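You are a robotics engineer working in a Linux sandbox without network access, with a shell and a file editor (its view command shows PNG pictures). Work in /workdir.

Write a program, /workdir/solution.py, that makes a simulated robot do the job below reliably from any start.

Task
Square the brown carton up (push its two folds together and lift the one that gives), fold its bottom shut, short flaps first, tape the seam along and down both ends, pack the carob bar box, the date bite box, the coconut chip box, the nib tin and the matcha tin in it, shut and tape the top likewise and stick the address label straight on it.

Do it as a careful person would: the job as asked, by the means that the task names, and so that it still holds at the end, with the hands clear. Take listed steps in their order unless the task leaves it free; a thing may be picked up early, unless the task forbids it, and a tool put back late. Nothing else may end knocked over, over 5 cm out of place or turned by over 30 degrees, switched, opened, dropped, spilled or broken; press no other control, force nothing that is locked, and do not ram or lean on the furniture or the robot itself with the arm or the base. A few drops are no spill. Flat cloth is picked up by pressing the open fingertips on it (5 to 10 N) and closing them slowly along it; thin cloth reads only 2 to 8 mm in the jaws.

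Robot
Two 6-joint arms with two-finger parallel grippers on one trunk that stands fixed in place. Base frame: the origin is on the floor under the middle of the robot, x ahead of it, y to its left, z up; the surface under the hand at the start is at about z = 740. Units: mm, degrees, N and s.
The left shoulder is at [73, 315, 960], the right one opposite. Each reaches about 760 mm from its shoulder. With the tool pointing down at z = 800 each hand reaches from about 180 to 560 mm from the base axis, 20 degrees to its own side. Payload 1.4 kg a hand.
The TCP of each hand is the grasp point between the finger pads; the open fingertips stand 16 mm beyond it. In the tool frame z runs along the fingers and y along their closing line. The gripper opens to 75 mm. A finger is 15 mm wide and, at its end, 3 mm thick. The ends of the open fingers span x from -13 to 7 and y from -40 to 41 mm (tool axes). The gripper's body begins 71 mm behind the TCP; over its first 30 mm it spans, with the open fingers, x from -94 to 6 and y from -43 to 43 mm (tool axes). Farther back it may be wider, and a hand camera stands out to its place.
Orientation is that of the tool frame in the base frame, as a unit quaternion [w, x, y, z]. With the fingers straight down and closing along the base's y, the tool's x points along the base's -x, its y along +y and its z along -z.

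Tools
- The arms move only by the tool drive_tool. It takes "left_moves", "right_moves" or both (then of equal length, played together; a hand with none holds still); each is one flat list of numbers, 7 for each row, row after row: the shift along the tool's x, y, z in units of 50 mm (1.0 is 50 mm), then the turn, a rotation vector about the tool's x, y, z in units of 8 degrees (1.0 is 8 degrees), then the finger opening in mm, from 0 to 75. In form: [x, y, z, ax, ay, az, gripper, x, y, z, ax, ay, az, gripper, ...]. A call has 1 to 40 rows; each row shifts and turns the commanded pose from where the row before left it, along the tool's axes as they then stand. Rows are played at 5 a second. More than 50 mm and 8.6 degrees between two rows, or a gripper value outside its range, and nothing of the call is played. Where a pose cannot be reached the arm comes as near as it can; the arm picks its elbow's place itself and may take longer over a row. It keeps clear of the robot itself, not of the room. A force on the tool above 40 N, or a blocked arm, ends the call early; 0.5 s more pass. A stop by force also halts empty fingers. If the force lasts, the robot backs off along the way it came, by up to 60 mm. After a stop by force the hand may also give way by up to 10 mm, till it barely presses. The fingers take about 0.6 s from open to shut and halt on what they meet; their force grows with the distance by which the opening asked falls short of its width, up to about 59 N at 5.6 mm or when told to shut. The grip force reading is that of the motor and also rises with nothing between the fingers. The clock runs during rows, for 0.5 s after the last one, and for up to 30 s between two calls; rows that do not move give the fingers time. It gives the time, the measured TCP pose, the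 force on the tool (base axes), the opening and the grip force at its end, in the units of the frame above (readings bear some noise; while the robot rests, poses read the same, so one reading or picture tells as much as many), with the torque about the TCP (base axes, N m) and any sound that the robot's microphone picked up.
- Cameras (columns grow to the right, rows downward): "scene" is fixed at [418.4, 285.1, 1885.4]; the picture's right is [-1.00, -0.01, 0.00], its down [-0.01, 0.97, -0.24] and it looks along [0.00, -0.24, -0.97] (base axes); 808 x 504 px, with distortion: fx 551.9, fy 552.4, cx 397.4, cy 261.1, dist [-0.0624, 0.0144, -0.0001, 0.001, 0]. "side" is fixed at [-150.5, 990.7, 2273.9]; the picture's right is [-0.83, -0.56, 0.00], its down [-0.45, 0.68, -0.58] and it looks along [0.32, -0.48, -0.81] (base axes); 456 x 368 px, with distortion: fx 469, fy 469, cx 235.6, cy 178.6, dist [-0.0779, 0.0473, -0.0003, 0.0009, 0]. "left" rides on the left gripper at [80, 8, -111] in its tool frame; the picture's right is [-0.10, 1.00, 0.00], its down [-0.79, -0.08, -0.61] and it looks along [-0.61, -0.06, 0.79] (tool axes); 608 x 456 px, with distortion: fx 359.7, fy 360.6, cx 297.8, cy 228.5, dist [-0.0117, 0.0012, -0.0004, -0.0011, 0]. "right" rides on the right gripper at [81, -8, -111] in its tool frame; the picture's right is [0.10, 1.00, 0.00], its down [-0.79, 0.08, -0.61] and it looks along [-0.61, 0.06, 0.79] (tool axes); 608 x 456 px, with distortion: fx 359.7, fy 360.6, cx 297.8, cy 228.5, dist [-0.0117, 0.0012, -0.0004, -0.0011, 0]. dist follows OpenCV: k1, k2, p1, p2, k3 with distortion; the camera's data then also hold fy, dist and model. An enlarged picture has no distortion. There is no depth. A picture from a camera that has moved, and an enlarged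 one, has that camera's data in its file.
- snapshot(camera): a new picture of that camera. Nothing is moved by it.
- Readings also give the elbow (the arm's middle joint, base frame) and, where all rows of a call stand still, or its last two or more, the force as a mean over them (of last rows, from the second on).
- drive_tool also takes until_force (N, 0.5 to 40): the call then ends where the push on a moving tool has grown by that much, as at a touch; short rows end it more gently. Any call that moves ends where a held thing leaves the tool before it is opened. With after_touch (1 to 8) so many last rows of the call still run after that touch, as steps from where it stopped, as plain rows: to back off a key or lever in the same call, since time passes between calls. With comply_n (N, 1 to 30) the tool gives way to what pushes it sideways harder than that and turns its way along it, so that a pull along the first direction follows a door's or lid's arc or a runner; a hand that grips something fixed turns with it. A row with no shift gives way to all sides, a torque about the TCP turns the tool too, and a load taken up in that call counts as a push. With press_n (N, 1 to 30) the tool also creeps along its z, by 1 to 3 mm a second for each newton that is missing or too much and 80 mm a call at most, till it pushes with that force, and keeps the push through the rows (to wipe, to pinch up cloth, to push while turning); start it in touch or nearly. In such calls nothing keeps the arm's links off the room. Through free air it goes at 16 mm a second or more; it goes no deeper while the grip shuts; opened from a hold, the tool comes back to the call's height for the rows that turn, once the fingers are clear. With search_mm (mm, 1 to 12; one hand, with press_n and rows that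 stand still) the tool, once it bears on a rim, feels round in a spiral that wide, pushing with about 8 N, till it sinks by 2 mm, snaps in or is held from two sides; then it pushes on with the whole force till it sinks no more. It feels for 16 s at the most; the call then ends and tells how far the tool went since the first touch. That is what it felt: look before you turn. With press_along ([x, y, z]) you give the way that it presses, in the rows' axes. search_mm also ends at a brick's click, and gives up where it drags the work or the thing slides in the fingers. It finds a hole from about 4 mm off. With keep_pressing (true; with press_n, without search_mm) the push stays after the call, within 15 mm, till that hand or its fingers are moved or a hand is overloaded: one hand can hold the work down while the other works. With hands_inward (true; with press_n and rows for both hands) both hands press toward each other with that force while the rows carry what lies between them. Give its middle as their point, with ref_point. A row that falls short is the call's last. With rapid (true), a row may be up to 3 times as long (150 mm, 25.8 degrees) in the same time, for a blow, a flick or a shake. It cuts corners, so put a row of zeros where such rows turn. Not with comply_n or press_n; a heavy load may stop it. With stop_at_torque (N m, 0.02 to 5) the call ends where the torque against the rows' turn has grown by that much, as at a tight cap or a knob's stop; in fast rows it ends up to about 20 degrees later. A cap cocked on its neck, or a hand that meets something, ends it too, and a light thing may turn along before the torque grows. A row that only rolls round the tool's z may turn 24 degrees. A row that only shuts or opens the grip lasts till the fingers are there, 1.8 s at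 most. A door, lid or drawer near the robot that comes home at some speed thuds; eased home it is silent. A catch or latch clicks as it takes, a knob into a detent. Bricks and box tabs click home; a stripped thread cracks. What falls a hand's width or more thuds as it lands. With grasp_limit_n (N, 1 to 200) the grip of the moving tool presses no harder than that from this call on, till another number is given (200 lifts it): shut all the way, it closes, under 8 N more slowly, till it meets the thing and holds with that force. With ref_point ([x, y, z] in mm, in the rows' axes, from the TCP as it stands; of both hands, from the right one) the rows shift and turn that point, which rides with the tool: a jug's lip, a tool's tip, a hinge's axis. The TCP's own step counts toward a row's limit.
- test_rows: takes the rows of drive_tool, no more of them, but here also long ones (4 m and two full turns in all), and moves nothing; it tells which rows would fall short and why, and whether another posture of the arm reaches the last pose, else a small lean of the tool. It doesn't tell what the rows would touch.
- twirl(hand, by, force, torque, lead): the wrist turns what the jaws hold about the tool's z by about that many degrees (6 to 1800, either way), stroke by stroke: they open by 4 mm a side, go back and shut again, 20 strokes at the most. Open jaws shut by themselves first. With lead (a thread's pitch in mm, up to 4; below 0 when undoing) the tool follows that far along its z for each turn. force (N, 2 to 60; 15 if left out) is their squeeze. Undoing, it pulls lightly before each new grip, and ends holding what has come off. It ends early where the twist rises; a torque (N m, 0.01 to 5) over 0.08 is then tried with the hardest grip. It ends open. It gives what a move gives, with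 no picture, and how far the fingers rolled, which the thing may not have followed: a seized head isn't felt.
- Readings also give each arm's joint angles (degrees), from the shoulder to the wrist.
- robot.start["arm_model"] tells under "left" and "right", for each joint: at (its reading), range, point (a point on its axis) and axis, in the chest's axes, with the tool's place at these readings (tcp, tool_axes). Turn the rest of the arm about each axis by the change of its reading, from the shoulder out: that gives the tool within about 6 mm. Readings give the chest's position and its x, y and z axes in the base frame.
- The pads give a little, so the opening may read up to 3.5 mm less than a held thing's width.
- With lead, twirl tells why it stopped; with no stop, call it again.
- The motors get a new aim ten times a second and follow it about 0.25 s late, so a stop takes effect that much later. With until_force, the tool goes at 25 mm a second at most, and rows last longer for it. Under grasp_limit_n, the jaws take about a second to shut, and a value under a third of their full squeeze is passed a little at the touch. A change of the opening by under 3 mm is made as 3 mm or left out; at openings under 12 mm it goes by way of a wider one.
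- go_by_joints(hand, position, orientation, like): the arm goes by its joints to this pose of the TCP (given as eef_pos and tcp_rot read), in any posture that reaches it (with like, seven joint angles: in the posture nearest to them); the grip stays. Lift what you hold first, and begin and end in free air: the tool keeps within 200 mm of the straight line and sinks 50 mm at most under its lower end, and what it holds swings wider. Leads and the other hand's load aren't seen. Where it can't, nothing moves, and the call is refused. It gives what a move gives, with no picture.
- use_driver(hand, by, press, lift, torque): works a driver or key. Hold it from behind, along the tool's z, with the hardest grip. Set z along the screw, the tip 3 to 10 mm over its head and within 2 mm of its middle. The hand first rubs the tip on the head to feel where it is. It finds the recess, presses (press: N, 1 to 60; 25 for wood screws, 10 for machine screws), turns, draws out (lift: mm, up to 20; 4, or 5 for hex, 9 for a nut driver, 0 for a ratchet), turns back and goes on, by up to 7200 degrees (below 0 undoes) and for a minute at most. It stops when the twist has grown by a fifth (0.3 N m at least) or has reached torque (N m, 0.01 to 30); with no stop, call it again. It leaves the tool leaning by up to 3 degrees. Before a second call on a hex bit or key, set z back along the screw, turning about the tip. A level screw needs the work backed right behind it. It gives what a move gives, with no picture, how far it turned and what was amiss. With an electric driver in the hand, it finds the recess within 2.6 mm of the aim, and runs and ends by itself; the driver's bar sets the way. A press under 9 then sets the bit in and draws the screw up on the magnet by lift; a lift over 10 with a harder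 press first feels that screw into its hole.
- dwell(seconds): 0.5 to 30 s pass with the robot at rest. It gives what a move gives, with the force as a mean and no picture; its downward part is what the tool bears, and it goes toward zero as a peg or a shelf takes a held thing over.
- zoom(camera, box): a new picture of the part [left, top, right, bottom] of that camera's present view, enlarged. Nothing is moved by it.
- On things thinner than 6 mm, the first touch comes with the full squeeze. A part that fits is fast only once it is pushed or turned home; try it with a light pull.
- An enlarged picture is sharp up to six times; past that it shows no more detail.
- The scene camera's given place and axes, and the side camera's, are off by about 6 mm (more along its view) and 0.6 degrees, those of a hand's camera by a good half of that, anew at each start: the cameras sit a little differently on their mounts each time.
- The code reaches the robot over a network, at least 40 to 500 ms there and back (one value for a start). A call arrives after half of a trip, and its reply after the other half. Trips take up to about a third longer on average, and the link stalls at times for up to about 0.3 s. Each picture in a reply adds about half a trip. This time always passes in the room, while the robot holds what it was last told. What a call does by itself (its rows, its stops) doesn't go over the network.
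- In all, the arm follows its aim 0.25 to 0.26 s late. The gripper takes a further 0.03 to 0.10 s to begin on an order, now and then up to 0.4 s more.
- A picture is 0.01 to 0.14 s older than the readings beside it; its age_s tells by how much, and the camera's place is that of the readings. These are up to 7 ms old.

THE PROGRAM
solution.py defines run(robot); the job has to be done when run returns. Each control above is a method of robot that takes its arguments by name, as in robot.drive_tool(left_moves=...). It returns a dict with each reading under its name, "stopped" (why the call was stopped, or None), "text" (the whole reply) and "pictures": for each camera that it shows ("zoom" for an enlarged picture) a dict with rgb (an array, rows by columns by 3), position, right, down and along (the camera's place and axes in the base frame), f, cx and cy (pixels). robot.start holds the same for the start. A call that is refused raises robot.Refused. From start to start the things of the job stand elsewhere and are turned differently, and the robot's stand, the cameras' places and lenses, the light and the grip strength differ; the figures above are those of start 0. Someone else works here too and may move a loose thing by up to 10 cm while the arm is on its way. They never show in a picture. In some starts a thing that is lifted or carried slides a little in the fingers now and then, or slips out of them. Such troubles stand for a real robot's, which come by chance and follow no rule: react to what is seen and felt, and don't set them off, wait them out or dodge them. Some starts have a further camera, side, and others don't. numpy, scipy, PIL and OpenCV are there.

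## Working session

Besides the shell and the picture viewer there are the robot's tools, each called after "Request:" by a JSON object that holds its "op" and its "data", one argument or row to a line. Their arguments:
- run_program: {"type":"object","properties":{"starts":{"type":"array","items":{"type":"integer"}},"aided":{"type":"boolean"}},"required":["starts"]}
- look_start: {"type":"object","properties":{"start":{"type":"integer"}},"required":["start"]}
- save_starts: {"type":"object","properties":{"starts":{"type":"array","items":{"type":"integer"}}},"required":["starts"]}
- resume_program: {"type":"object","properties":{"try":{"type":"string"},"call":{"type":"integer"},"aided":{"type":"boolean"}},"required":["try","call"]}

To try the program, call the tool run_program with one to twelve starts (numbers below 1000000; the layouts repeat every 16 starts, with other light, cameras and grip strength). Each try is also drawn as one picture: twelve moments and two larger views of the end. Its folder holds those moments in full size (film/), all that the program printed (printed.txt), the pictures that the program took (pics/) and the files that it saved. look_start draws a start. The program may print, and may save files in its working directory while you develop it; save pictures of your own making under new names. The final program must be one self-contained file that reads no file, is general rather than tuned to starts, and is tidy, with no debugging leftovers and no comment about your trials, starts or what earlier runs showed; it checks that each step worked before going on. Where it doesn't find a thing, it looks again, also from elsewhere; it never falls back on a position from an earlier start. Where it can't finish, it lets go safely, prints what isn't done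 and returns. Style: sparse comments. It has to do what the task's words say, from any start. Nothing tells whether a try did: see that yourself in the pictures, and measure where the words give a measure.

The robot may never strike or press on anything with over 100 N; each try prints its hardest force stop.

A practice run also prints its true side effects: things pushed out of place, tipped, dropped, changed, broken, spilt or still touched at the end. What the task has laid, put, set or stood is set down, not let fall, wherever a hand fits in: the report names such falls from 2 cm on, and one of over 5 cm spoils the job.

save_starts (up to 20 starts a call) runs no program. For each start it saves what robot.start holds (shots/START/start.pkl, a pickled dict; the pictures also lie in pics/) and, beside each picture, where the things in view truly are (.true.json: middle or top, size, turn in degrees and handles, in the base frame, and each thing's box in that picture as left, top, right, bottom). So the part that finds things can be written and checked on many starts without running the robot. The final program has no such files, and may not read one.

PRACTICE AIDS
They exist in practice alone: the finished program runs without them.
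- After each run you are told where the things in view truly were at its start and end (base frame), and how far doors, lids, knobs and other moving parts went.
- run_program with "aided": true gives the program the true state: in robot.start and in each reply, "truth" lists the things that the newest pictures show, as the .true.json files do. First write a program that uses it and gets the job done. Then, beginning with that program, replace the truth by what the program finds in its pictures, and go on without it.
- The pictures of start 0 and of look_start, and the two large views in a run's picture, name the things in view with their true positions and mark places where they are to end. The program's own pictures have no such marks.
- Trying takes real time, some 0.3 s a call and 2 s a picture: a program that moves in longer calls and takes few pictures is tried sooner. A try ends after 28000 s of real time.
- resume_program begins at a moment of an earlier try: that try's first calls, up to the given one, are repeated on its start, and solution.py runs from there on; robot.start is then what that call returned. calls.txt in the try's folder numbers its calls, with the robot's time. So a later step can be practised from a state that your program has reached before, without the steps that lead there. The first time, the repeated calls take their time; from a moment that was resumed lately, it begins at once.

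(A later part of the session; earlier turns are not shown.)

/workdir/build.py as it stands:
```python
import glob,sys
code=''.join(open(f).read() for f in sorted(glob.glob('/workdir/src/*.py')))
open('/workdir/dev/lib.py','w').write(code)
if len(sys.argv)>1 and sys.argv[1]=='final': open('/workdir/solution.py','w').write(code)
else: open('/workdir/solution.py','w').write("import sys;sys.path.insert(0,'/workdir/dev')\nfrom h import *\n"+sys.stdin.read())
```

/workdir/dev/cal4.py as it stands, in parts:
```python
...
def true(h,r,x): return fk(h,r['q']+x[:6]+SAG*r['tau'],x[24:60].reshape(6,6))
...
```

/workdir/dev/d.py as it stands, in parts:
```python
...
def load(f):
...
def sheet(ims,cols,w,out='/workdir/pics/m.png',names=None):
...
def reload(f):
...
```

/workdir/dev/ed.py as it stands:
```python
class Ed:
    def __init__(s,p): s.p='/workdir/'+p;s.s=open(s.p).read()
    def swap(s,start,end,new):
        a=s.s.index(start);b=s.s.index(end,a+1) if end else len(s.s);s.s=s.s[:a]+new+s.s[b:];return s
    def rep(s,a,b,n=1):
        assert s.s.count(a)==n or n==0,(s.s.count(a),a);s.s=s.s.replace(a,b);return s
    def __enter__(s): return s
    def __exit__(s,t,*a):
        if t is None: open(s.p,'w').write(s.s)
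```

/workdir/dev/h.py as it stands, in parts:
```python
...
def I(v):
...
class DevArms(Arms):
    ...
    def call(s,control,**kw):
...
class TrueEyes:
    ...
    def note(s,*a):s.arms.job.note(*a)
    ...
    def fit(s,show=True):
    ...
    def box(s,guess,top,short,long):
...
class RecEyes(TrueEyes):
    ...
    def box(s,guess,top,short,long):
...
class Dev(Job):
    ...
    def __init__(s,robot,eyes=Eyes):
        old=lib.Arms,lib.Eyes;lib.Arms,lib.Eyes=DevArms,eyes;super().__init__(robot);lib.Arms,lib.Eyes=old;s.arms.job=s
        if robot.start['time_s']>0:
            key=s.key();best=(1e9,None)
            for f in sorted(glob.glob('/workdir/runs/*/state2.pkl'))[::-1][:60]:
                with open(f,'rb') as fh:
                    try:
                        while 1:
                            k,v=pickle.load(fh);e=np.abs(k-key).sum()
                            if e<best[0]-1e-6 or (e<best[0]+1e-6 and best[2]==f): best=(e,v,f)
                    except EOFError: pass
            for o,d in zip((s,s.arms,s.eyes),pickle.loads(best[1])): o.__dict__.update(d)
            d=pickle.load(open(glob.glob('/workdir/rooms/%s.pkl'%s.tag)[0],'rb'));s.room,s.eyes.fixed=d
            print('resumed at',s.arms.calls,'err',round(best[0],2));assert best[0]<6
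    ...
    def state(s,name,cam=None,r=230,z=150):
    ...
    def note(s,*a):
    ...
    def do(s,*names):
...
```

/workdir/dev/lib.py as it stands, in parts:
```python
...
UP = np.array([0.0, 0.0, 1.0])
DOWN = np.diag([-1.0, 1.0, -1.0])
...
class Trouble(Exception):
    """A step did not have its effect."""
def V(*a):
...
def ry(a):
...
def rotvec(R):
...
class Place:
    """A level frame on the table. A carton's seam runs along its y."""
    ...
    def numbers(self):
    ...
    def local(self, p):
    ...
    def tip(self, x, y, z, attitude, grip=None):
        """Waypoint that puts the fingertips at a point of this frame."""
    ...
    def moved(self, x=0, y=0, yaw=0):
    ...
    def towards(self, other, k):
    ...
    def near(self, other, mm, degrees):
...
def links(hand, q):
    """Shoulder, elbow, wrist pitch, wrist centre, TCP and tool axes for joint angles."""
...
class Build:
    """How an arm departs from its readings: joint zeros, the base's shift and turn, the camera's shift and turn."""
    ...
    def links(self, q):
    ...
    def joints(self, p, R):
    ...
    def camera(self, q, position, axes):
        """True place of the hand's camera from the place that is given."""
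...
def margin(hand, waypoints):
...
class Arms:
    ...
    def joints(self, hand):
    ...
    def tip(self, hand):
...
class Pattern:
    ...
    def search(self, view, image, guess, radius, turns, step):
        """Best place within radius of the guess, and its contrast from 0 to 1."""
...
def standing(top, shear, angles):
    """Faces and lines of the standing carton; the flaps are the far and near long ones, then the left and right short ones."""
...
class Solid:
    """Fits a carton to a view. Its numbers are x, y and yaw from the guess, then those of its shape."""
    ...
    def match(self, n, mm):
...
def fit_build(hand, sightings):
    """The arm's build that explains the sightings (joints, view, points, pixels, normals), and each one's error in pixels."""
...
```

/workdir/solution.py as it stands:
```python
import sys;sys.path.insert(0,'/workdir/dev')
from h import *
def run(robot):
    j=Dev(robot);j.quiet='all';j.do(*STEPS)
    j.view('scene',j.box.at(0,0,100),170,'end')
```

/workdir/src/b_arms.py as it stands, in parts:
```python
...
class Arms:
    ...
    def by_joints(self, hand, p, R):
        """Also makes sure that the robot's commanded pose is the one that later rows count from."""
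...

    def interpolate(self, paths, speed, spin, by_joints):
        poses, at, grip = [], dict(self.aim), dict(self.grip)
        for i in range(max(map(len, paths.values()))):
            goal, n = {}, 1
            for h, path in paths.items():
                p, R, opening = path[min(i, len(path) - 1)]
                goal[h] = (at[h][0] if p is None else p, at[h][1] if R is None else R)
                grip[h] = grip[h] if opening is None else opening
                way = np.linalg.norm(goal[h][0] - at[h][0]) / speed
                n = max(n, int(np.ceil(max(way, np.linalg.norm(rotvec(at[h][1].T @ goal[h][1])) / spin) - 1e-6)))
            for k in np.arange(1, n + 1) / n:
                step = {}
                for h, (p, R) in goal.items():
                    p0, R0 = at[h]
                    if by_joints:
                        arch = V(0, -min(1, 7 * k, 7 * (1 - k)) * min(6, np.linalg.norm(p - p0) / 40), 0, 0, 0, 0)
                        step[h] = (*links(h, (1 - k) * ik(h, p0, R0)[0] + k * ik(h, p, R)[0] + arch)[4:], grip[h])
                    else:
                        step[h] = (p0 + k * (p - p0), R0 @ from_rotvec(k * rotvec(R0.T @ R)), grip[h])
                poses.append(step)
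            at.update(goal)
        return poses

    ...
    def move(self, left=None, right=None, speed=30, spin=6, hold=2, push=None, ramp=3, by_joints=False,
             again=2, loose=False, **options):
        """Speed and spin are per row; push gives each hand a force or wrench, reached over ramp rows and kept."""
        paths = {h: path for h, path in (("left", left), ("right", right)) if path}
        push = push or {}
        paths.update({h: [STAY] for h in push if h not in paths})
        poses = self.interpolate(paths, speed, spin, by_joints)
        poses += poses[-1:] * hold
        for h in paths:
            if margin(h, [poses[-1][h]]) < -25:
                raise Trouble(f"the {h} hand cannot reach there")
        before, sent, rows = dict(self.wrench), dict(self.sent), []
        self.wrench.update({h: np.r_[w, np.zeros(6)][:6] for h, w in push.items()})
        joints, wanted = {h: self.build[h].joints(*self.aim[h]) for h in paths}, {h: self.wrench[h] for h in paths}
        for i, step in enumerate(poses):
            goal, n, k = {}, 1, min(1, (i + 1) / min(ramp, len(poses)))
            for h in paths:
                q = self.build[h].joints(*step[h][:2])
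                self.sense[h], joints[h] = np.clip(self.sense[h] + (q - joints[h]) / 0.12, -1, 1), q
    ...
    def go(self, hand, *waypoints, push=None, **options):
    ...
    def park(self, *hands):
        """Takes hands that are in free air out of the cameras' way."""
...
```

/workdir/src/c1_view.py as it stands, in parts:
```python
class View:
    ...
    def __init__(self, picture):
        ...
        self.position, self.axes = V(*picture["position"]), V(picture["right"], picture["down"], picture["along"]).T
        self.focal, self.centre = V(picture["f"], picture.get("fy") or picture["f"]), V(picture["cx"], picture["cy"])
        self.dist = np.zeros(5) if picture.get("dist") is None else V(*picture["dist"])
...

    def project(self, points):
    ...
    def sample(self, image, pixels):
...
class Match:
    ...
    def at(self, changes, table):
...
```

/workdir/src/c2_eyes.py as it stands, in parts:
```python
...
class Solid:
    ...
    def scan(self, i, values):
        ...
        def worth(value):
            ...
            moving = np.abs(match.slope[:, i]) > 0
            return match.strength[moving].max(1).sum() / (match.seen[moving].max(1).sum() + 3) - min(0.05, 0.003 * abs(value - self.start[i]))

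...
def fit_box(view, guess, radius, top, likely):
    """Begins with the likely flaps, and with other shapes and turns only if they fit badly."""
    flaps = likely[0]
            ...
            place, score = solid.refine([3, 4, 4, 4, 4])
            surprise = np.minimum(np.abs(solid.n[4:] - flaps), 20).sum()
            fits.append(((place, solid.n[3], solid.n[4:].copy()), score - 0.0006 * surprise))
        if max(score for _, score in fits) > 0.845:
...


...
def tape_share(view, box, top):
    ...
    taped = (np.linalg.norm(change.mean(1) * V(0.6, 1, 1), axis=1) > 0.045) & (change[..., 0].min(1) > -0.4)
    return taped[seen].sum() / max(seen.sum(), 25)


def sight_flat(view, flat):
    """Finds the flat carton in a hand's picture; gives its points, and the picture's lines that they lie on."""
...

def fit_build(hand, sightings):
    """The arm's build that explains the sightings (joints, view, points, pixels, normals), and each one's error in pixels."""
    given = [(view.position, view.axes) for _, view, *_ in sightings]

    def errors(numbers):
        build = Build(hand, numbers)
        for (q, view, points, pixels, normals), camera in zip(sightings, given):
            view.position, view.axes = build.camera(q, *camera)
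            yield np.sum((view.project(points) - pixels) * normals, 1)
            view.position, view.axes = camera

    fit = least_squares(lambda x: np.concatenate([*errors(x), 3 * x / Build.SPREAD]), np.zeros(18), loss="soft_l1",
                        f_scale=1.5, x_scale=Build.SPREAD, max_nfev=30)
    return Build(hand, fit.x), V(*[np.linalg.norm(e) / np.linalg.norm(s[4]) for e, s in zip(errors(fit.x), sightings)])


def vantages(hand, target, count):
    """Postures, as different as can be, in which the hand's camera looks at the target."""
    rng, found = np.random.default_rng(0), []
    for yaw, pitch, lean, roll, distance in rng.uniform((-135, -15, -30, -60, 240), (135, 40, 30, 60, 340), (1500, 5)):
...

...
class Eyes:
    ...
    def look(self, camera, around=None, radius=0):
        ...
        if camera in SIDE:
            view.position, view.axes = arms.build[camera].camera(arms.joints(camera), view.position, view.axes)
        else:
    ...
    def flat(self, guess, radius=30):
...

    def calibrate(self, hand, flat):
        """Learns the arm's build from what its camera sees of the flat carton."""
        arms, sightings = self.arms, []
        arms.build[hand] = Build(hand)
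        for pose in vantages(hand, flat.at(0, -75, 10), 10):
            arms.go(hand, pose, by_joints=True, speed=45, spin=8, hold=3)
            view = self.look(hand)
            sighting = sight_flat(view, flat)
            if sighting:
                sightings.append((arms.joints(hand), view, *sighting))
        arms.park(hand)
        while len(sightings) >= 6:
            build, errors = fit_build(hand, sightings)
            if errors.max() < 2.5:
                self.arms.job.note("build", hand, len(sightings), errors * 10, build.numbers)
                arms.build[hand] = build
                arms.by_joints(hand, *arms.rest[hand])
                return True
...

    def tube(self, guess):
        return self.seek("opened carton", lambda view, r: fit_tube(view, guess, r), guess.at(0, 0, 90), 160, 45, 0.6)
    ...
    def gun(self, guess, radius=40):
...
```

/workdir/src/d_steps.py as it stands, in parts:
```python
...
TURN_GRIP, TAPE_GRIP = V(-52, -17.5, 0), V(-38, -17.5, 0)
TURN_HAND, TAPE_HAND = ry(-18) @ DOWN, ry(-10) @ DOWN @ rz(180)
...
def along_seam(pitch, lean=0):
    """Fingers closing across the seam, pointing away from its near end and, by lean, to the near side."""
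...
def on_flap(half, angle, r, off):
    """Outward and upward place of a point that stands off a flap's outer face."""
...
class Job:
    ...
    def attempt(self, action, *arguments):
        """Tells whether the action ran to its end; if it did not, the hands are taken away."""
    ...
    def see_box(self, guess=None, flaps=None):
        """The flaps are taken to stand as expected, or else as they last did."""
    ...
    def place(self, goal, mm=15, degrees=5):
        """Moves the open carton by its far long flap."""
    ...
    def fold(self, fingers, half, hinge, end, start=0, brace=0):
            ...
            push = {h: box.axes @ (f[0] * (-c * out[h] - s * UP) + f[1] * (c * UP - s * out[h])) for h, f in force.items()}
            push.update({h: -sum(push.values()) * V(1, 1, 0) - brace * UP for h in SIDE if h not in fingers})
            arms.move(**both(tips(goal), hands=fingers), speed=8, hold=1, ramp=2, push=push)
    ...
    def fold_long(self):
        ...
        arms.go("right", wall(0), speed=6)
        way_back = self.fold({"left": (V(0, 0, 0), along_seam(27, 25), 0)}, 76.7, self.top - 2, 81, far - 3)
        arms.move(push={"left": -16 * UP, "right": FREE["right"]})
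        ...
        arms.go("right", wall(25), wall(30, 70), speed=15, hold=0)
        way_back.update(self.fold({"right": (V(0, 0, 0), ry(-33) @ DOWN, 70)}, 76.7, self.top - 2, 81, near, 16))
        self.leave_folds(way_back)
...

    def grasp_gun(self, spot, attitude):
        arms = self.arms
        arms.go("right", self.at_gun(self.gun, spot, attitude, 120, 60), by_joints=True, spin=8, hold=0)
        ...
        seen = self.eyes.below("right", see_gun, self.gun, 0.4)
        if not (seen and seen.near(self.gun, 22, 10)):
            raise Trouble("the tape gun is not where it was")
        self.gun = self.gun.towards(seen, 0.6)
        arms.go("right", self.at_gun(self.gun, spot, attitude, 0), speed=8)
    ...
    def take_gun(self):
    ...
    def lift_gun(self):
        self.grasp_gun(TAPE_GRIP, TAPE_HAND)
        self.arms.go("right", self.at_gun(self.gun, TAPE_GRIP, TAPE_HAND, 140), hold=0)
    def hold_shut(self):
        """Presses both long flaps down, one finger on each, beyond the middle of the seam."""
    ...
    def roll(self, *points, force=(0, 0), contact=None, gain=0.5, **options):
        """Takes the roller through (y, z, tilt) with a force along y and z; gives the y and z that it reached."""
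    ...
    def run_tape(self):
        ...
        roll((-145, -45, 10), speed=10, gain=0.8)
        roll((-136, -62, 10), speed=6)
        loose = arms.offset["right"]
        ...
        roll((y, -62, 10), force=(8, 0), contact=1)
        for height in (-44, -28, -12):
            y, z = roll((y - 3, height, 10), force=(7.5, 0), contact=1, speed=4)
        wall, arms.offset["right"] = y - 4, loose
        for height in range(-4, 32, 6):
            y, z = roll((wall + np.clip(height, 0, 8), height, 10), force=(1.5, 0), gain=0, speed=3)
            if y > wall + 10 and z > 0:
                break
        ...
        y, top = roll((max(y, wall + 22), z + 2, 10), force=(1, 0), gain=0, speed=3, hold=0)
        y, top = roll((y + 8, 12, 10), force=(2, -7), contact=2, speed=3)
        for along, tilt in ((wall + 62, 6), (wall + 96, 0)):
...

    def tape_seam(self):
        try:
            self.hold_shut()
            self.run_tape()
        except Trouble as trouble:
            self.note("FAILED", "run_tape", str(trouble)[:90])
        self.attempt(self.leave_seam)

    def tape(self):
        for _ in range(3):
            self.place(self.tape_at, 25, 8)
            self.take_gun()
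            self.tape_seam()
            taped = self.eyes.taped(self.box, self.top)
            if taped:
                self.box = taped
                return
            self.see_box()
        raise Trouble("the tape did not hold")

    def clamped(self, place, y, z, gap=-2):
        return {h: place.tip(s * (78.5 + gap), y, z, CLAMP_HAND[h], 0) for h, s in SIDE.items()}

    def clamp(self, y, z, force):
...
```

```bash
cd /workdir; for s in 4 3 0; do echo start $s; awk '/saw carton.* (2[0-9]|3[0-9]),-?[0-9],/{f=1} f' runs/119_start$s/log.txt | awk '/saw carton/{n++} n<2' | sed -E 's/#[0-9]+ fold //' | cut -c1-90 | tr '\n' '|' | cut -c1-700; echo; done; python - <<'E'
import json,glob
for d in sorted(glob.glob('shots/*'),key=lambda d:int(d.split('/')[1]))[:16]:
    T={}
    for f in glob.glob(d+'/**/*.true.json',recursive=True):
        j=json.load(open(f));j=j if isinstance(j,list) else j.get('things',j)
        for t in j: T[t['name']]=t
    g=lambda k:[round(x) for x in T[k]['centre'][:2]]+[round(T[k]['yaw'])] if k in T else None
    print(d[6:],g('carob bar box'),g('nib tin'),g('address label'),g('red tape gun'))
E
```

```text
start 4
#166 saw carton scene 442,-35,58 -1 31,0,84,91 0.86 err -1,-1,1 true l89 b29 f0 l82 r87|42 31 4,0|45 37 5,1|51 44 6,1|58 52 6,1|66 58 8,2|72 65 9,3|79 72 9,3|86 76 11,4|90 77 13,5|90 78 15,5|90 79 17,6|90 81 18,6|14 1 4,1|15 4 6,2|18 6 8,3|20 9 10,3|23 15 11,2|29 24 11,3|#199 ## right hand out of reach, approached as far as the arm can: row 1 (row 1: the arm w|#202 ## left hand out of reach, approached as far as the arm can: row 3 (row 3: the arm wo|#203 FAILED fold_long go_by_joints was refused: it found no way there; nothing moved|#204 ## left hand out of reach, approached as far as the arm can: row 1 (row 1: the arm wo|#206 ##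 right hand out of reach, approached as far as the arm can: row

start 3
#159 saw carton scene 443,-23,59 0 30,0,74,91 0.82 err 2,0,0 true l89 b29 f-1 l83 r86|41 33 3,0|47 42 4,0|56 52 4,0|66 60 4,0|74 65 6,-1|79 70 7,-1|84 76 8,0|90 87 8,0|14 5 3,1|19 6 5,2|20 11 7,2|25 14 9,3|28 18 10,3|32 25 11,3|39 36 11,4|50 51 10,5|65 66 9,6|80 84 8,6|

start 0
#160 saw carton scene 438,-21,60 -1 31,0,76,97 0.82 err -1,-2,0 true l88 b29 f0 l80 r88|42 31 4,0|45 33 6,-1|47 34 8,-1|48 35 10,-2|49 37 12,-2|51 39 14,-3|53 41 16,-3|55 45 18,-3|59 52 18,-4|66 81 14,-3|14 7 3,1|21 9 5,2|23 11 7,3|25 14 9,3|28 19 10,3|33 27 11,3|41 36 11,3|50 51 10,4|65 66 9,4|80 82 8,4|

0 [330, 310, -88] [555, 363, -88] [726, -340, -100] None
1 [272, 303, -91] [499, 344, -91] [671, -341, -76] None
2 [374, 361, -92] [602, 400, -92] [763, -272, -81] None
3 [370, 363, -97] [601, 379, -97] [762, -243, -104] None
4 [328, 232, -95] [558, 256, -95] [706, -408, -86] None
5 [219, 287, -87] [443, 345, -87] [627, -322, -104] None
6 [279, 341, -89] [505, 389, -89] [659, -270, -70] None
7 [320, 240, -83] [540, 312, -83] [753, -364, -94] None
8 [327, 254, -85] [549, 318, -85] [740, -357, -85] None
9 [319, 270, -92] [547, 308, -92] [749, -386, -64] None
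10 [232, 255, -86] [456, 314, -86] [610, -352, -108] None
11 [357, 47, -134] [551, -80, -134] [206, -633, -133] None
12 [236, 232, -89] [461, 283, -89] [657, -430, -75] None
13 [330, 222, -87] [554, 280, -87] [721, -392, -62] None
14 [350, 38, -134] [544, -88, -134] [230, -723, -146] None
15 [325, 270, -94] [555, 298, -94] [726, -378, -107] None
```

```bash
cd /workdir; cat >> dev/h.py <<'E'
    def test(s,hand,w):
        a=s.arms;p,R=links(hand,a.build[hand].joints(*w[:2]))[4:];p0,R0=a.sent[hand]
        t=a.call('test_rows',**{hand+'_moves':np.r_[R0.T@(p-p0)/50,rotvec(R0.T@R)/8,w[2] or 70].tolist()})['text']
        return t
E
grep -n "" runs/119_start4/calls.txt | sed -n '164,170p' | cut -c1-80; python build.py <<'E'
def run(robot):
    j=Dev(robot);j.quiet='all';a=j.arms
    old=a.move;k=[0]
    def move(*x,**y):
        old(*x,**y);k[0]+=1
        if k[0] in (14,20,21,27,29,31,32,33): j.state('t%02d'%k[0],'side' if 'side' in j.eyes.fixed else 'scene',170);print('   L',I(j.box.local(a.tip('left'))),'R',I(j.box.local(a.tip('right'))))
    a.move=move
    j.do('fold_long')
E
```

```text
164:164 389.3 s drive_tool
165:165 390.2 s go_by_joints
166:166 390.5 s zoom
167:167 396.8 s drive_tool
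168:168 399.2 s drive_tool
169:169 400.3 s drive_tool
170:170 402.1 s drive_tool
```

Request:
{"op": "resume_program", "data": {
  "try": "119_start4",
  "call": 166,
  "aided": true
}}

```text
start 4: the program ran to its end; ended at 453 s after 55 calls; force stops 0; side effects: parcel back bottom is still touched; parcel front bottom is still touched; picture: runs/120_start4/film.png
truly, at the start (base frame, mm): brown carton middle [421.0, -58.0, 742.0], turned -78.0 degrees; carob bar box middle [328.0, 232.0, 764.0], turned -95.0 degrees; brown carton inside top [377.0, -67.0, 818.0], turned -78.0 degrees; date bite box middle [408.0, 225.0, 766.0], turned -95.0 degrees; coconut chip box middle [482.0, 218.0, 766.0], turned -95.0 degrees; nib tin middle [558.0, 256.0, 767.0], turned -95.0 degrees; matcha tin middle [550.0, 167.0, 767.0], turned -95.0 degrees; address label middle [706.0, -408.0, 815.0], turned -86.0 degrees; brown carton front bottom flap middle [334.0, -76.0, 742.0], turned to 0.0 degrees (shut 90.0, open 0.0); brown carton left bottom flap middle [330.0, -40.0, 748.0], turned to 0.0 degrees (shut 90.0, open 0.0); brown carton left wall middle [414.0, -23.0, 748.0], turned to 2.0 degrees (shut 90.0, open 0.0); brown carton back bottom flap middle [364.0, -222.0, 751.0], turned to 0.0 degrees (shut 90.0, open 0.0); brown carton back wall middle [451.0, -205.0, 751.0], turned to 178.0 degrees (shut 90.0, open 0.0); brown carton left top flap middle [497.0, -6.0, 748.0], turned to 0.0 degrees (shut 90.0, open 0.0); brown carton front top flap middle [508.0, -40.0, 742.0], turned to 0.0 degrees (shut 90.0, open 0.0); brown carton back top flap middle [538.0, -187.0, 751.0], turned to 0.0 degrees (shut 90.0, open 0.0)
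truly, at the end (base frame, mm): brown carton middle [379.0, -110.0, 865.0], turned -33.0 degrees; carob bar box middle [328.0, 232.0, 764.0], turned -95.0 degrees; brown carton inside top [421.0, -46.0, 911.0], turned -33.0 degrees; date bite box middle [408.0, 225.0, 766.0], turned -95.0 degrees; coconut chip box middle [482.0, 218.0, 766.0], turned -95.0 degrees; nib tin middle [558.0, 256.0, 767.0], turned -95.0 degrees; matcha tin middle [550.0, 167.0, 767.0], turned -95.0 degrees; address label middle [706.0, -408.0, 815.0], turned -86.0 degrees; brown carton back bottom flap middle [448.0, -18.0, 917.0], turned to 90.3 degrees (shut 90.0, open 0.0); brown carton front bottom flap middle [393.0, -88.0, 943.0], turned to 44.4 degrees (shut 90.0, open 0.0); brown carton back wall middle [469.0, 14.0, 866.0], turned to 92.6 degrees (shut 90.0, open 0.0); brown carton right bottom flap middle [486.0, -87.0, 913.0], turned to 90.0 degrees (shut 90.0, open 0.0); brown carton left bottom flap middle [361.0, -9.0, 913.0], turned to 90.0 degrees (shut 90.0, open 0.0); brown carton right wall middle [517.0, -109.0, 866.0], turned to 87.4 degrees (shut 90.0, open 0.0); brown carton left wall middle [330.0, 14.0, 866.0], turned to 87.4 degrees (shut 90.0, open 0.0); brown carton back top flap middle [469.0, 15.0, 778.0], turned to 0.6 degrees (shut 90.0, open 0.0)
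truly, parts that move: brown carton front bottom flap turns from 90 (shut) to 0 (open) degrees: 0 at the start, 0 to 44.4 on the way, 44.4 at the end; brown carton left bottom flap turns from 90 (shut) to 0 (open) degrees: 0 at the start, 0 to 115 on the way, 90 at the end; brown carton left wall turns from 90 (shut) to 0 (open) degrees: 2 at the start, 2 to 135 on the way, 87.4 at the end; brown carton back bottom flap turns from 90 (shut) to 0 (open) degrees: 0 at the start, -35.5 to 90.3 on the way, 90.3 at the end; brown carton back wall turns from 90 (shut) to 0 (open) degrees: 178 at the start, 45 to 178 on the way, 92.6 at the end; brown carton left top flap turns from 90 (shut) to 0 (open) degrees: 0 at the start, -0.1 to 2.5 on the way, 1.4 at the end; brown carton front top flap turns from 90 (shut) to 0 (open) degrees: 0 at the start, 0 to 5.4 on the way, 2.2 at the end; brown carton back top flap turns from 90 (shut) to 0 (open) degrees: 0 at the start, -13.3 to 5 on the way, 0.6 at the end
resumed at 166 err 1.3
t14 #180 441,-38,125 57 up 0,0,-100 wall 88 b78 f1 l89 r89
   L 35,-2,205 R -84,-1,152
t20 #189 440,-39,125 57 up 0,0,-100 wall 88 b90 f2 l90 r90
   L 30,-3,192 R -85,0,151
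t21 #192 440,-39,125 57 up 0,0,-100 wall 88 b90 f2 l90 r90
   L 29,-2,191 R -85,0,151
t27 #200 439,-42,125 57 up 0,0,-100 wall 88 b90 f3 l90 r90
   L 31,-2,192 R -88,0,232
t29 #204 439,-42,125 57 up 0,0,-100 wall 88 b90 f11 l90 r90
   L 30,-3,192 R -79,1,230
t31 #208 439,-42,125 57 up 0,0,-100 wall 88 b90 f18 l90 r90
   L 27,-3,193 R -71,4,234
t32 #211 438,-44,125 57 up 0,0,-100 wall 88 b90 f24 l90 r90
   L 24,-3,193 R -69,6,231
t33 #214 437,-46,125 57 up 0,0,-100 wall 88 b90 f31 l90 r90
   L 21,-3,193 R -64,7,229
#221 FAILED END go_by_joints was refused: it found no way there; nothing moved ['fold_long', 'fold', 'move', 'move', 'move', 'move', 'move', 'move', 'by_joints', 'call', 'call']
```

```bash
cd /workdir/dev; cat > t7.py <<'E'
from d import *
import glob
for run in sys.argv[1:]:
    fs=sorted(glob.glob(f'../runs/{run}/sight_*.pkl'));out=[];ims=[]
    for f in fs[:10]:
        v,r=reload(f);ims.append(v.rgb)
        out.append(f"{I(r['q']['left'])}:{'ok' if r['r'] else 'NO'}")
    print(run,len(fs),' '.join(out))
sheet(ims,5,250)
E
python t7.py 119_start5 119_start4
cat > t6.py <<'E'
from d import *
import glob,time
from multiprocessing import Pool
def truth(r):
    T=r['truth'];e=TrueEyes(None);e.snap=lambda *x:T;c,yaw,R=e.fit(False);end='bottom' if r['top']>150 else 'top'
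    return [T[k]['now'] if k in T else None for k in [f'{n} {end} flap' for n in('back','front','left','right')]]
def one(f):
    v,r=reload(f)
    try:t=truth(r)
    except Exception: return
    (box,shear,fl)=r['found']
    so=Solid(v,lambda s,*a:standing(r['top'],s,a),box,[shear,*fl]);out=[]
    for i in range(4):
        if t[i] is None: continue
        def worth(val):
            m=so.match(np.where(np.arange(8)==4+i,val,so.n),3);mv=np.abs(m.slope[:,4+i])>0
            return m.strength[mv].max(1).sum(),m.seen[mv].max(1).sum()
        out.append((i,t[i],fl[i],*worth(t[i]),*worth(fl[i])))
    return f,out
if __name__=='__main__':
    fs=sorted(glob.glob('../runs/119_*/saw_*_carton.pkl'));fs=[f for f in fs if pickle.load(open(f,'rb'))['what']=='carton' and pickle.load(open(f,'rb'))['score']>.74]
    R=[x for x in Pool(2).map(one,fs) if x];print(len(R))
    for f,o in R:
        for i,t,g,*w in o:
            if abs(t-g)>12: print(f[8:],i,I([t,g]),np.round(w,1))
    A=np.array([x for f,o in R for x in o if abs(x[1]-x[2])<12 and x[1]<70]);print('good: share',np.percentile(A[:,5]/A[:,6],[0,5,25,50])*100,'seen',np.percentile(A[:,6],[0,5,50]))
E
python t6.py
```

```text
119_start5 20 59,31,81,60,101,-88:ok 21,29,95,53,51,-72:ok 57,-9,142,11,99,-64:ok 76,17,115,31,125,1:NO 29,9,128,15,59,11:ok 51,50,53,75,93,30:ok 47,19,103,39,87,68:NO 28,43,71,66,58,70:ok 57,-7,143,5,99,94:NO 73,37,77,64,121,104:ok
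119_start4 20 49,48,53,64,90,-90:ok 50,26,94,31,93,-87:ok 26,55,50,67,52,-66:ok 37,40,76,43,67,-31:ok 60,17,121,2,109,-22:NO 65,53,49,66,118,-5:NO 51,29,85,41,94,0:ok 43,16,119,4,79,38:ok 38,51,58,51,72,54:ok 59,25,94,31,105,93:NO
46
119_start0/saw_0199_carton.pkl 2 88,76 [4.4 5.  5.6 8. ]
119_start2/saw_0518_carton.pkl 2 88,-7 [ 3.6  4.   9.5 12. ]
119_start3/saw_0196_carton.pkl 2 87,-11 [4.2 5.  7.5 9. ]
119_start5/saw_0195_carton.pkl 3 88,75 [ 5.9  7.   7.5 10. ]
good: share [91.2 92.5 94.9 96.2] seen [ 8.  9. 15.]
```

View /workdir/pics/m.png

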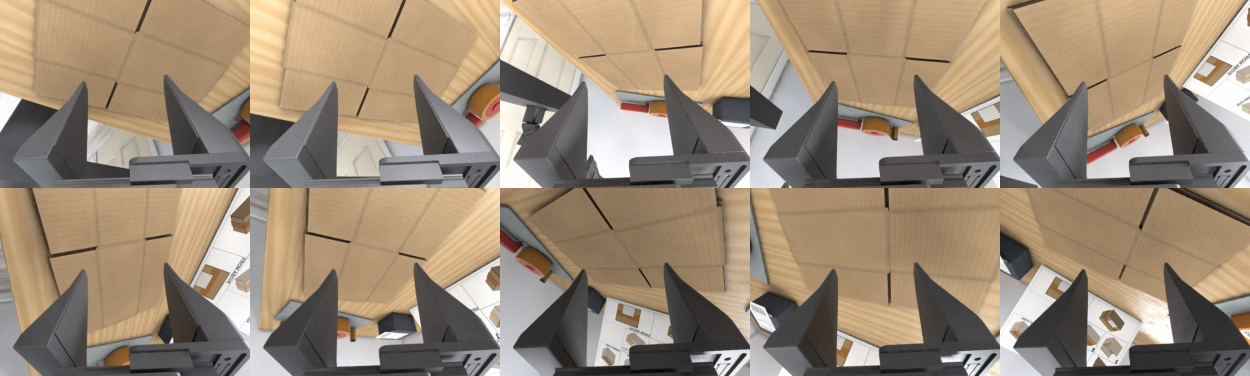

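```bash
cd /workdir; grep -h -E " folds " runs/119_start*/log.txt | cut -c1-60 | tr '\n' '|'; cd dev; cat > t8.py <<'E'
from d import *
import glob
from multiprocessing import Pool
sag0=lib.sag
def unsag(hand,q,v):
    (p0,R0),(p,R)=links(hand,q)[4:],links(hand,q+sag0(hand,q))[4:]
    v.position,v.axes=p0+R0@((v.position-p)@R),R0@R.T@v.axes
def one(a):
    run,hand=a;fs=sorted(glob.glob(f'{run}/sight_*.pkl'));fs=fs[:10] if hand=='left' else fs[10:20];S=[]
    for f in fs:
        v,r=reload(f)
        if r['r']: S.append((r['q'][hand],v,*r['r']))
    out=[];P=V(430,0,740);q=ik(hand,V(400,SIDE[hand]*100,760),ry(-10)@DOWN)[0];q2=ik(hand,V(450,0,930),ry(-20)@DOWN)[0]
    b,e=fit_build(hand,S);out.append((np.sqrt(np.mean(np.minimum(e,3)**2))*100,b.links(q)[4]-links(hand,q)[4],b.links(q2)[4]-links(hand,q2)[4]))
    for s in S: unsag(hand,s[0],s[1])
    for k in (1,0,2):
        lib.sag=lambda h,q:k*sag0(h,q)
        b,e=fit_build(hand,S);out.append((np.sqrt(np.mean(np.minimum(e,3)**2))*100,b.links(q)[4]-links(hand,q)[4],b.links(q2)[4]-links(hand,q2)[4]))
    lib.sag=sag0
    return run[-1]+hand[0]+' '+' | '.join(' '.join(I(x) for x in o) for o in out)
if __name__=='__main__':
    print('\nnow | single | none | double')
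    for l in Pool(2).map(one,[(r,h) for r in sorted(glob.glob('../runs/119_*')) for h in SIDE]): print(l)
E
python t8.py
```

```text
#89 folds 9,8 -2,110,10 -3,-257,12|#102 folds 6,7 2,109,9 -5,-257,15|#135 folds 6,8 -3,109,8 1,-256,14|#89 folds 5,9 -4,110,7 -3,-253,13|#88 folds 5,6 -5,109,6 -3,-252,9|#75 folds 11,8 -5,114,14 0,-248,11|#95 folds 11,8 -5,117,15 -1,-246,10|#88 folds 4,5 -4,112,5 -5,-251,8|
now | single | none | double
0l 78 19,-2,11 10,-3,13 | 67 14,1,5 10,-3,5 | 66 13,3,3 11,-3,3 | 76 16,0,6 10,-2,6
0r 120 18,8,9 16,7,9 | 113 14,5,3 15,6,0 | 111 13,4,1 15,7,0 | 121 15,6,4 14,6,1
1l 113 5,17,7 5,16,4 | 112 2,20,1 3,17,-3 | 119 1,21,0 4,17,-3 | 115 2,19,2 3,18,-3
1r 89 -1,14,10 -6,13,10 | 79 -4,11,4 -6,12,2 | 76 -5,10,2 -6,12,1 | 89 -4,12,5 -7,12,3
2l 152 4,2,8 0,4,10 | 146 -1,5,2 -1,5,1 | 144 -3,7,1 0,5,0 | 153 1,4,3 -1,5,2
2r 98 -1,3,10 -3,2,10 | 87 -5,1,4 -4,2,2 | 83 -6,0,2 -4,2,1 | 98 -4,2,5 -4,2,3
3l 119 -2,1,6 -4,3,6 | 115 -7,4,0 -6,3,-2 | 115 -8,5,-1 -6,3,-3 | 120 -5,3,1 -6,4,-1
3r 118 -2,5,7 -5,1,7 | 106 -7,2,1 -7,0,-1 | 104 -8,1,-1 -7,0,-2 | 117 -5,3,2 -7,0,0
4l 202 8,3,5 6,16,6 | 195 3,8,1 5,18,-1 | 189 1,11,1 5,19,-1 | 201 5,5,1 5,17,-1
4r 91 17,-9,7 15,-9,5 | 94 13,-10,1 14,-10,-2 | 104 12,-10,0 15,-9,-3 | 93 14,-10,3 13,-10,-2
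5l 73 5,-2,4 5,0,2 | 71 1,2,-2 4,2,-6 | 74 1,4,-3 5,1,-6 | 73 2,1,0 4,2,-5
5r 93 8,-9,6 7,-8,5 | 84 5,-11,0 6,-9,-2 | 82 5,-12,-1 7,-8,-2 | 93 6,-11,1 5,-9,-2
```

```bash
cd /workdir/dev; python - <<'E'
from ed import Ed
with Ed('src/c1_view.py') as e:
    e.rep('''        self.focal, self.centre =''','''        self.given = self.position, self.axes
        self.focal, self.centre =''')
with Ed('src/c2_eyes.py') as e:
    e.swap("def fit_build(hand, sightings):","def vantages(",'''def fit_build(hand, sightings):
    """The arm's build that explains the sightings (joints, view, points, pixels, normals); drops those that stay far off."""
    def errors(numbers):
        build = Build(hand, numbers)
        for q, view, points, pixels, normals in sightings:
            view.position, view.axes = build.camera(q, *view.given)
            yield np.sum((view.project(points) - pixels) * normals, 1)

    while len(sightings) >= 4:
        fit = least_squares(lambda x: np.concatenate([*errors(x), 3 * x / Build.SPREAD]), np.zeros(18), loss="soft_l1",
                            f_scale=1.5, x_scale=Build.SPREAD, max_nfev=30)
        misfit = [np.linalg.norm(error) / np.linalg.norm(sighting[4]) for error, sighting in zip(errors(fit.x), sightings)]
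        if max(misfit) < 2.5:
            return Build(hand, fit.x)
        del sightings[np.argmax(misfit)]
    return Build(hand)


''')
    e.swap("    def calibrate(self, hand, flat):","    def tube(self",'''    def calibrate(self, hand, flat):
        """Learns the arm's build from what its camera sees of the flat carton."""
        arms, shots = self.arms, []
        for pose in vantages(hand, flat.at(0, -75, 10), 10):
            arms.go(hand, pose, by_joints=True, speed=45, spin=8, hold=3)
            shots.append((arms.joints(hand), self.look(hand)))
        arms.park(hand)
        for _ in range(2):
            for q, view in shots:
                view.position, view.axes = arms.build[hand].camera(q, *view.given)
            sightings = [(q, view, *lines) for q, view in shots if (lines := sight_flat(view, flat))]
            arms.build[hand] = fit_build(hand, sightings)
            self.arms.job.note("build", hand, len(sightings), arms.build[hand].numbers)
        arms.by_joints(hand, *arms.rest[hand])
        return len(sightings) >= 6

''')
    e.rep("camera(arms.joints(camera), view.position, view.axes)","camera(arms.joints(camera), *view.given)")
    e.rep("return match.strength[moving].max(1).sum() / (match.seen[moving].max(1).sum() + 3) - min(0.05, 0.003 * abs(value - self.start[i]))",
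          "share = (match.strength[moving].max(1).sum() + 2) / (match.seen[moving].max(1).sum() + 3)\n            return share - min(0.05, 0.003 * abs(value - self.start[i]))")
with Ed('src/b_arms.py') as e:
    e.rep('''    def interpolate(self''','''    def regain(self, hands):
        """Makes the commanded poses known again after a stop; hands that are too close together back off first."""
        for backed in (False, True):
            try:
                for h in hands:
                    self.by_joints(h, *self.pose(h))
                return
            except Trouble:
                if backed:
                    raise
                self.call("drive_tool", **{h + "_moves": [0, 0, -0.4, 0, 0, 0, self.grip[h]] * 5 for h in hands})

    def interpolate(self''')
    e.rep('''                for h in paths:
                    self.by_joints(h, *self.pose(h))
''','''                self.regain(paths)
''')
with Ed('src/d_steps.py') as e:
    e.rep("-sum(push.values()) * V(1, 1, 0) - brace * UP","-sum(push.values()) * V(0.7, 0.7, 0) - brace * UP")
    e.rep("along_seam(27, 25), 0)}","along_seam(27, 32), 0)}")
    e.rep("ry(-33) @ DOWN, 70)}","ry(-43) @ DOWN, 70)}")
    e.rep("-62, 10)","-67, 10)",3)
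    e.rep("for height in (-44, -28, -12):","for height in (-50, -33, -17):")
    e.rep("for height in range(-4, 32, 6):","for height in range(-9, 46, 6):")
    e.rep("np.clip(height, 0, 8)","np.clip(height + 5, 0, 10)")
    e.rep("if y > wall + 10 and z > 0:","if y > wall + 10 and z > -5:")
    e.rep("roll((y + 8, 12, 10)","roll((y + 8, 7, 10)")
    e.rep('''    def grasp_gun(self, spot, attitude):
''','''    def grasp_gun(self, spot, attitude, trust=0):
        """The hand's own view corrects the aim across the handle and, as far as it is trusted, along it."""
''')
    e.rep("seen.near(self.gun, 22, 10)","seen.near(self.gun, 40, 12)")
    e.rep("self.gun = self.gun.towards(seen, 0.6)","self.gun = self.gun.moved(*self.gun.local(seen.origin)[:2] * V(trust, 0.8), 0.5 * (seen.yaw - self.gun.yaw))")
    e.rep("self.grasp_gun(TAPE_GRIP, TAPE_HAND)","self.grasp_gun(TAPE_GRIP, TAPE_HAND, 0.7)")
    e.swap("    def tape_seam(self):","    def clamped(",'''    def tape_seam(self):
        try:
            self.hold_shut()
            self.run_tape()
            return True
        except Trouble as trouble:
            self.note("FAILED", "run_tape", str(trouble)[:90])
            return False
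        finally:
            self.attempt(self.leave_seam)

    def tape(self):
        for _ in range(3):
            self.place(self.tape_at, 25, 8)
            self.take_gun()
            taped = self.tape_seam() and self.eyes.taped(self.box, self.top)
            if taped:
                self.box = taped
                return
            self.see_box()
        raise Trouble("the tape did not hold")

''')
E
cd ..; echo | python build.py; cd dev; cat > t6.py <<'E'
from d import *
import glob,time
from multiprocessing import Pool
def truth(r):
    T=r['truth'];e=TrueEyes(None);e.snap=lambda *x:T;c,yaw,R=e.fit(False);end='bottom' if r['top']>150 else 'top'
    return Place(*(c+r['off'])[:2],yaw),[T[k]['now'] if k in T else None for k in [f'{n} {end} flap' for n in('back','front','left','right')]]
SETS=V([0,0,0,0],[0,0,55,55],[30,0,82,86],[47,47,86,86])
def one(f):
    v,r=reload(f)
    try:p,t=truth(r)
    except Exception: return
    if not p.near(r['found'][0],70,20): return
    tt=V(*[r['found'][2][i] if x is None else x for i,x in enumerate(t)]);k=np.argmin(np.abs(SETS-tt).sum(1));rng=np.random.default_rng(1)
    (b,sh,fl),sc=fit_box(v,p.moved(*rng.normal(size=3)*V(8,8,3)),42,r['top'],[SETS[k],SETS[max(k-1,0)]])
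    bad=not b.near(p,8,3) or any(x is not None and abs(x-y)>14 for x,y in zip(t,fl))
    return f[8:-11],bad,I(b.numbers()-p.numbers()),I(fl),I(tt),round(sc,2)
if __name__=='__main__':
    fs=[f for a in sys.argv[1:] for f in sorted(glob.glob(f'../runs/{a}_*/saw_*_carton.pkl')) if pickle.load(open(f,'rb'))['what']=='carton']
    R=[x for x in Pool(2).map(one,fs) if x];print(len(R),'good scores',np.percentile([x[-1] for x in R if not x[1]],[0,10,50])*100)
    for x in R:
        if x[1]: print(*x)
E
time python t6.py 119 118 117
python - <<'E'
from d import *
import glob
for f in sorted(glob.glob('../runs/11[6-9]_*/saw_*_carton.pkl')):
    v,r=reload(f)
    if r['what']!='shut carton': continue
    box=r['found'][0];spots=V(*[[box.at(x,y,r['top']) for x in (-55,-48,-8,-4,0,4,8,48,55)] for y in range(-96,97,4)]);c=v.sample(v.colour,v.project(spots))
    ch=c[:,2:7].mean(1)-np.median(c[:,[0,1,7,8]],axis=1);sd=c[:,:2].mean(1)-c[:,7:].mean(1)
    print(f[8:18],round(r['score'],2),I(r['found'][1]),*[I(np.percentile(ch[:,i],[5,50,95])*100) for i in range(3)],'sides',I(np.median(sd,0)*100))
for yaw in(52,60,68):
  for x in(425,470):
    b=Place(x,-20,yaw);print([round(min(margin(h,[b.tip(s*on_flap(76.7,a,54,7)[0],0,top+on_flap(76.7,a,54,7)[1]+u,A)]) for a,u in((20,55),(50,0),(90,0)) for top in(104,177))) for h,s,A in(('left',1,along_seam(27,32)),('right',-1,ry(-43)@DOWN))],end='')
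E
```

```text
57 good scores [80. 82. 85.]
119_start1/saw_0162 True 0,-2,3 5,1,0,1 2,1,0,-2 0.84
119_start1/saw_0173 True 1,-1,3 3,1,0,0 0,1,0,-1 0.84
119_start1/saw_0256 True -16,10,18 53,4,84,95 53,4,86,81 0.88
119_start5/saw_0195 True -1,3,1 54,45,93,-9 52,44,87,88 0.84
117_start9/saw_0316 True 0,-3,0 -4,55,-14,28 -4,90,-14,28 0.75
117_start9/saw_0317 True 2,-3,-1 -3,54,-13,28 38,90,-13,28 0.77
118_start9 0.81 100 -11,9,23 -8,9,40 -11,-6,9 sides 1,0,0
119_start0 0.85 100 -20,-13,4 14,47,58 -5,13,22 sides 0,0,0
119_start0 0.84 100 -21,-13,3 16,46,57 -4,12,20 sides 1,0,0
119_start1 0.62 39 -147,-15,35 -2,7,33 -4,0,8 sides -31,-1,1
119_start1 0.76 100 3,29,119 -40,-7,22 -7,0,7 sides 60,-18,-4
119_start2 0.79 100 -14,-10,-1 23,38,46 -2,8,13 sides -1,0,0
119_start5 0.84 100 -17,-15,-9 33,50,54 4,16,18 sides 0,0,0
[5, 48][-20, 47][22, 44][-2, 42][33, 39][14, 36]
real	5m25.621s
user	10m17.596s
sys	0m3.746s
```

```bash
cd /workdir/dev; python - <<'E'
from ed import Ed
with Ed('src/c2_eyes.py') as e:
    e.rep("share - min(0.05, 0.003","share - min(0.09, 0.003")
    e.rep("np.minimum(np.abs(solid.n[4:] - flaps), 20).sum()","np.minimum(np.abs(solid.n[4:] - flaps), 40).sum()")
    e.rep("score - 0.0006 * surprise","score - 0.0005 * surprise")
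    e.rep('''    return taped[seen].sum()''','''    taped &= np.abs(colour[:, 1, 0] - colour[:, 7, 0]) < 0.2
    return taped[seen].sum()''')
with Ed('src/d_steps.py') as e:
    e.rep("along_seam(27, 32), 0)}","along_seam(27, 25), 0)}")
E
cd ..; python build.py <<'E'
def run(robot):
    j=Dev(robot);j.quiet='all';a=j.arms
    for x,y in((218,275),(200,275),(215,230)):
      g=Place(x,y,5)
      for pitch,lean in((14,0),(14,-10),(14,-20),(0,0),(0,-12),(-14,0),(-14,-12),(25,-12)):
        o=[]
        for z in(21,70,130,215):
            t=j.test('left',g.tip(0,0,z,along_seam(pitch,-lean),70));m=re.search(r'short by ([\d.]+)',t);o.append(m[1][:-2] if m else '.')
        print(x,y,pitch,-lean,*o,end=' | ')
      print()
    print(t[:300])
E
grep -n "" runs/119_start5/calls.txt | sed -n '316,317p' | cut -c1-80
```

```text
316:316 793.4 s zoom
317:317 798.7 s drive_tool
```

Request:
{"op": "resume_program", "data": {
  "try": "119_start5",
  "call": 316
}}

```text
start 5: the program crashed; ended at 794 s after 0 calls; force stops 0; side effects: none; picture: runs/121_start5/film.png
truly, at the start (base frame, mm): brown carton middle [338.0, 24.0, 742.0], turned -76.0 degrees; carob bar box middle [219.0, 287.0, 764.0], turned -87.0 degrees; brown carton inside top [295.0, 13.0, 818.0], turned -76.0 degrees; date bite box middle [298.0, 291.0, 766.0], turned -87.0 degrees; coconut chip box middle [373.0, 296.0, 766.0], turned -87.0 degrees; nib tin middle [443.0, 345.0, 767.0], turned -87.0 degrees; matcha tin middle [448.0, 255.0, 767.0], turned -87.0 degrees; address label middle [627.0, -322.0, 815.0], turned -104.0 degrees; brown carton left bottom flap middle [247.0, 37.0, 748.0], turned to 0.0 degrees (shut 90.0, open 0.0); brown carton front bottom flap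 middle [252.0, 2.0, 742.0], turned to 0.0 degrees (shut 90.0, open 0.0); brown carton left wall middle [330.0, 58.0, 748.0], turned to 2.0 degrees (shut 90.0, open 0.0); brown carton back bottom flap middle [290.0, -143.0, 751.0], turned to 0.0 degrees (shut 90.0, open 0.0); brown carton back wall middle [376.0, -121.0, 751.0], turned to 178.0 degrees (shut 90.0, open 0.0); snack board middle [328.0, 293.0, 744.0], turned -87.0 degrees; brown carton left top flap middle [412.0, 79.0, 748.0], turned to 0.0 degrees (shut 90.0, open 0.0); brown carton front top flap middle [424.0, 46.0, 742.0], turned to 0.0 degrees (shut 90.0, open 0.0)
truly, at the end (base frame, mm): brown carton middle [311.0, -20.0, 792.0], turned 102.0 degrees; carob bar box middle [219.0, 287.0, 764.0], turned -87.0 degrees; brown carton inside top [386.0, -4.0, 748.0], turned 102.0 degrees; date bite box middle [298.0, 291.0, 766.0], turned -87.0 degrees; coconut chip box middle [373.0, 296.0, 766.0], turned -87.0 degrees; nib tin middle [443.0, 345.0, 767.0], turned -87.0 degrees; matcha tin middle [448.0, 255.0, 767.0], turned -87.0 degrees; address label middle [627.0, -322.0, 815.0], turned -104.0 degrees; red tape gun middle [365.0, -376.0, 777.0], turned 43.0 degrees; snack board middle [328.0, 293.0, 744.0], turned -87.0 degrees; brown carton right top flap middle [363.0, 105.0, 877.0], turned to 1.3 degrees (shut 90.0, open 0.0); tape gun board middle [366.0, -351.0, 744.0], turned -94.0 degrees; brown carton right wall middle [363.0, 106.0, 792.0], turned to 89.7 degrees (shut 90.0, open 0.0); brown carton left top flap middle [410.0, -112.0, 877.0], turned to 1.2 degrees (shut 90.0, open 0.0); brown carton front top flap middle [312.0, -20.0, 881.0], turned to 1.4 degrees (shut 90.0, open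 0.0); brown carton left wall middle [410.0, -113.0, 792.0], turned to 89.7 degrees (shut 90.0, open 0.0)
truly, parts that move: brown carton left bottom flap turns from 90 (shut) to 0 (open) degrees: 0 at the start, 0 to 108.8 on the way, 89.9 at the end; brown carton front bottom flap turns from 90 (shut) to 0 (open) degrees: 0 at the start, 0 to 90.3 on the way, 90.2 at the end; brown carton left wall turns from 90 (shut) to 0 (open) degrees: 2 at the start, 2 to 135 on the way, 89.7 at the end; brown carton back bottom flap turns from 90 (shut) to 0 (open) degrees: 0 at the start, -34.8 to 90.3 on the way, 90.2 at the end; brown carton back wall turns from 90 (shut) to 0 (open) degrees: 178 at the start, 45 to 178 on the way, 90.3 at the end; brown carton left top flap turns from 90 (shut) to 0 (open) degrees: 0 at the start, 0 to 2.3 on the way, 1.2 at the end; brown carton front top flap turns from 90 (shut) to 0 (open) degrees: 0 at the start, 0 to 7.8 on the way, 1.4 at the end; brown carton back top flap turns from 90 (shut) to 0 (open) degrees: 0 at the start, -6.2 to 4.5 on the way, 0.8 at the end
resumed at 316 err 19.4
Traceback (most recent call last):
  File "solution.py", line 4, in run
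    j=Dev(robot);j.quiet='all';a=j.arms
  File "/workdir/dev/h.py", line 130, in __init__
    print('resumed at',s.arms.calls,'err',round(best[0],2));assert best[0]<6
                                                                   ^^^^^^^^^
AssertionError
```

```bash
cd /workdir; sed -i "s/k,v=pickle.load(fh);e=np.abs(k-key).sum()/k,v=pickle.load(fh);e=np.abs(k-key)[1:].sum()+0.1*abs(k-key)[0]/" dev/h.py; grep -c "0.1\*abs" dev/h.py
```

```text
1
```

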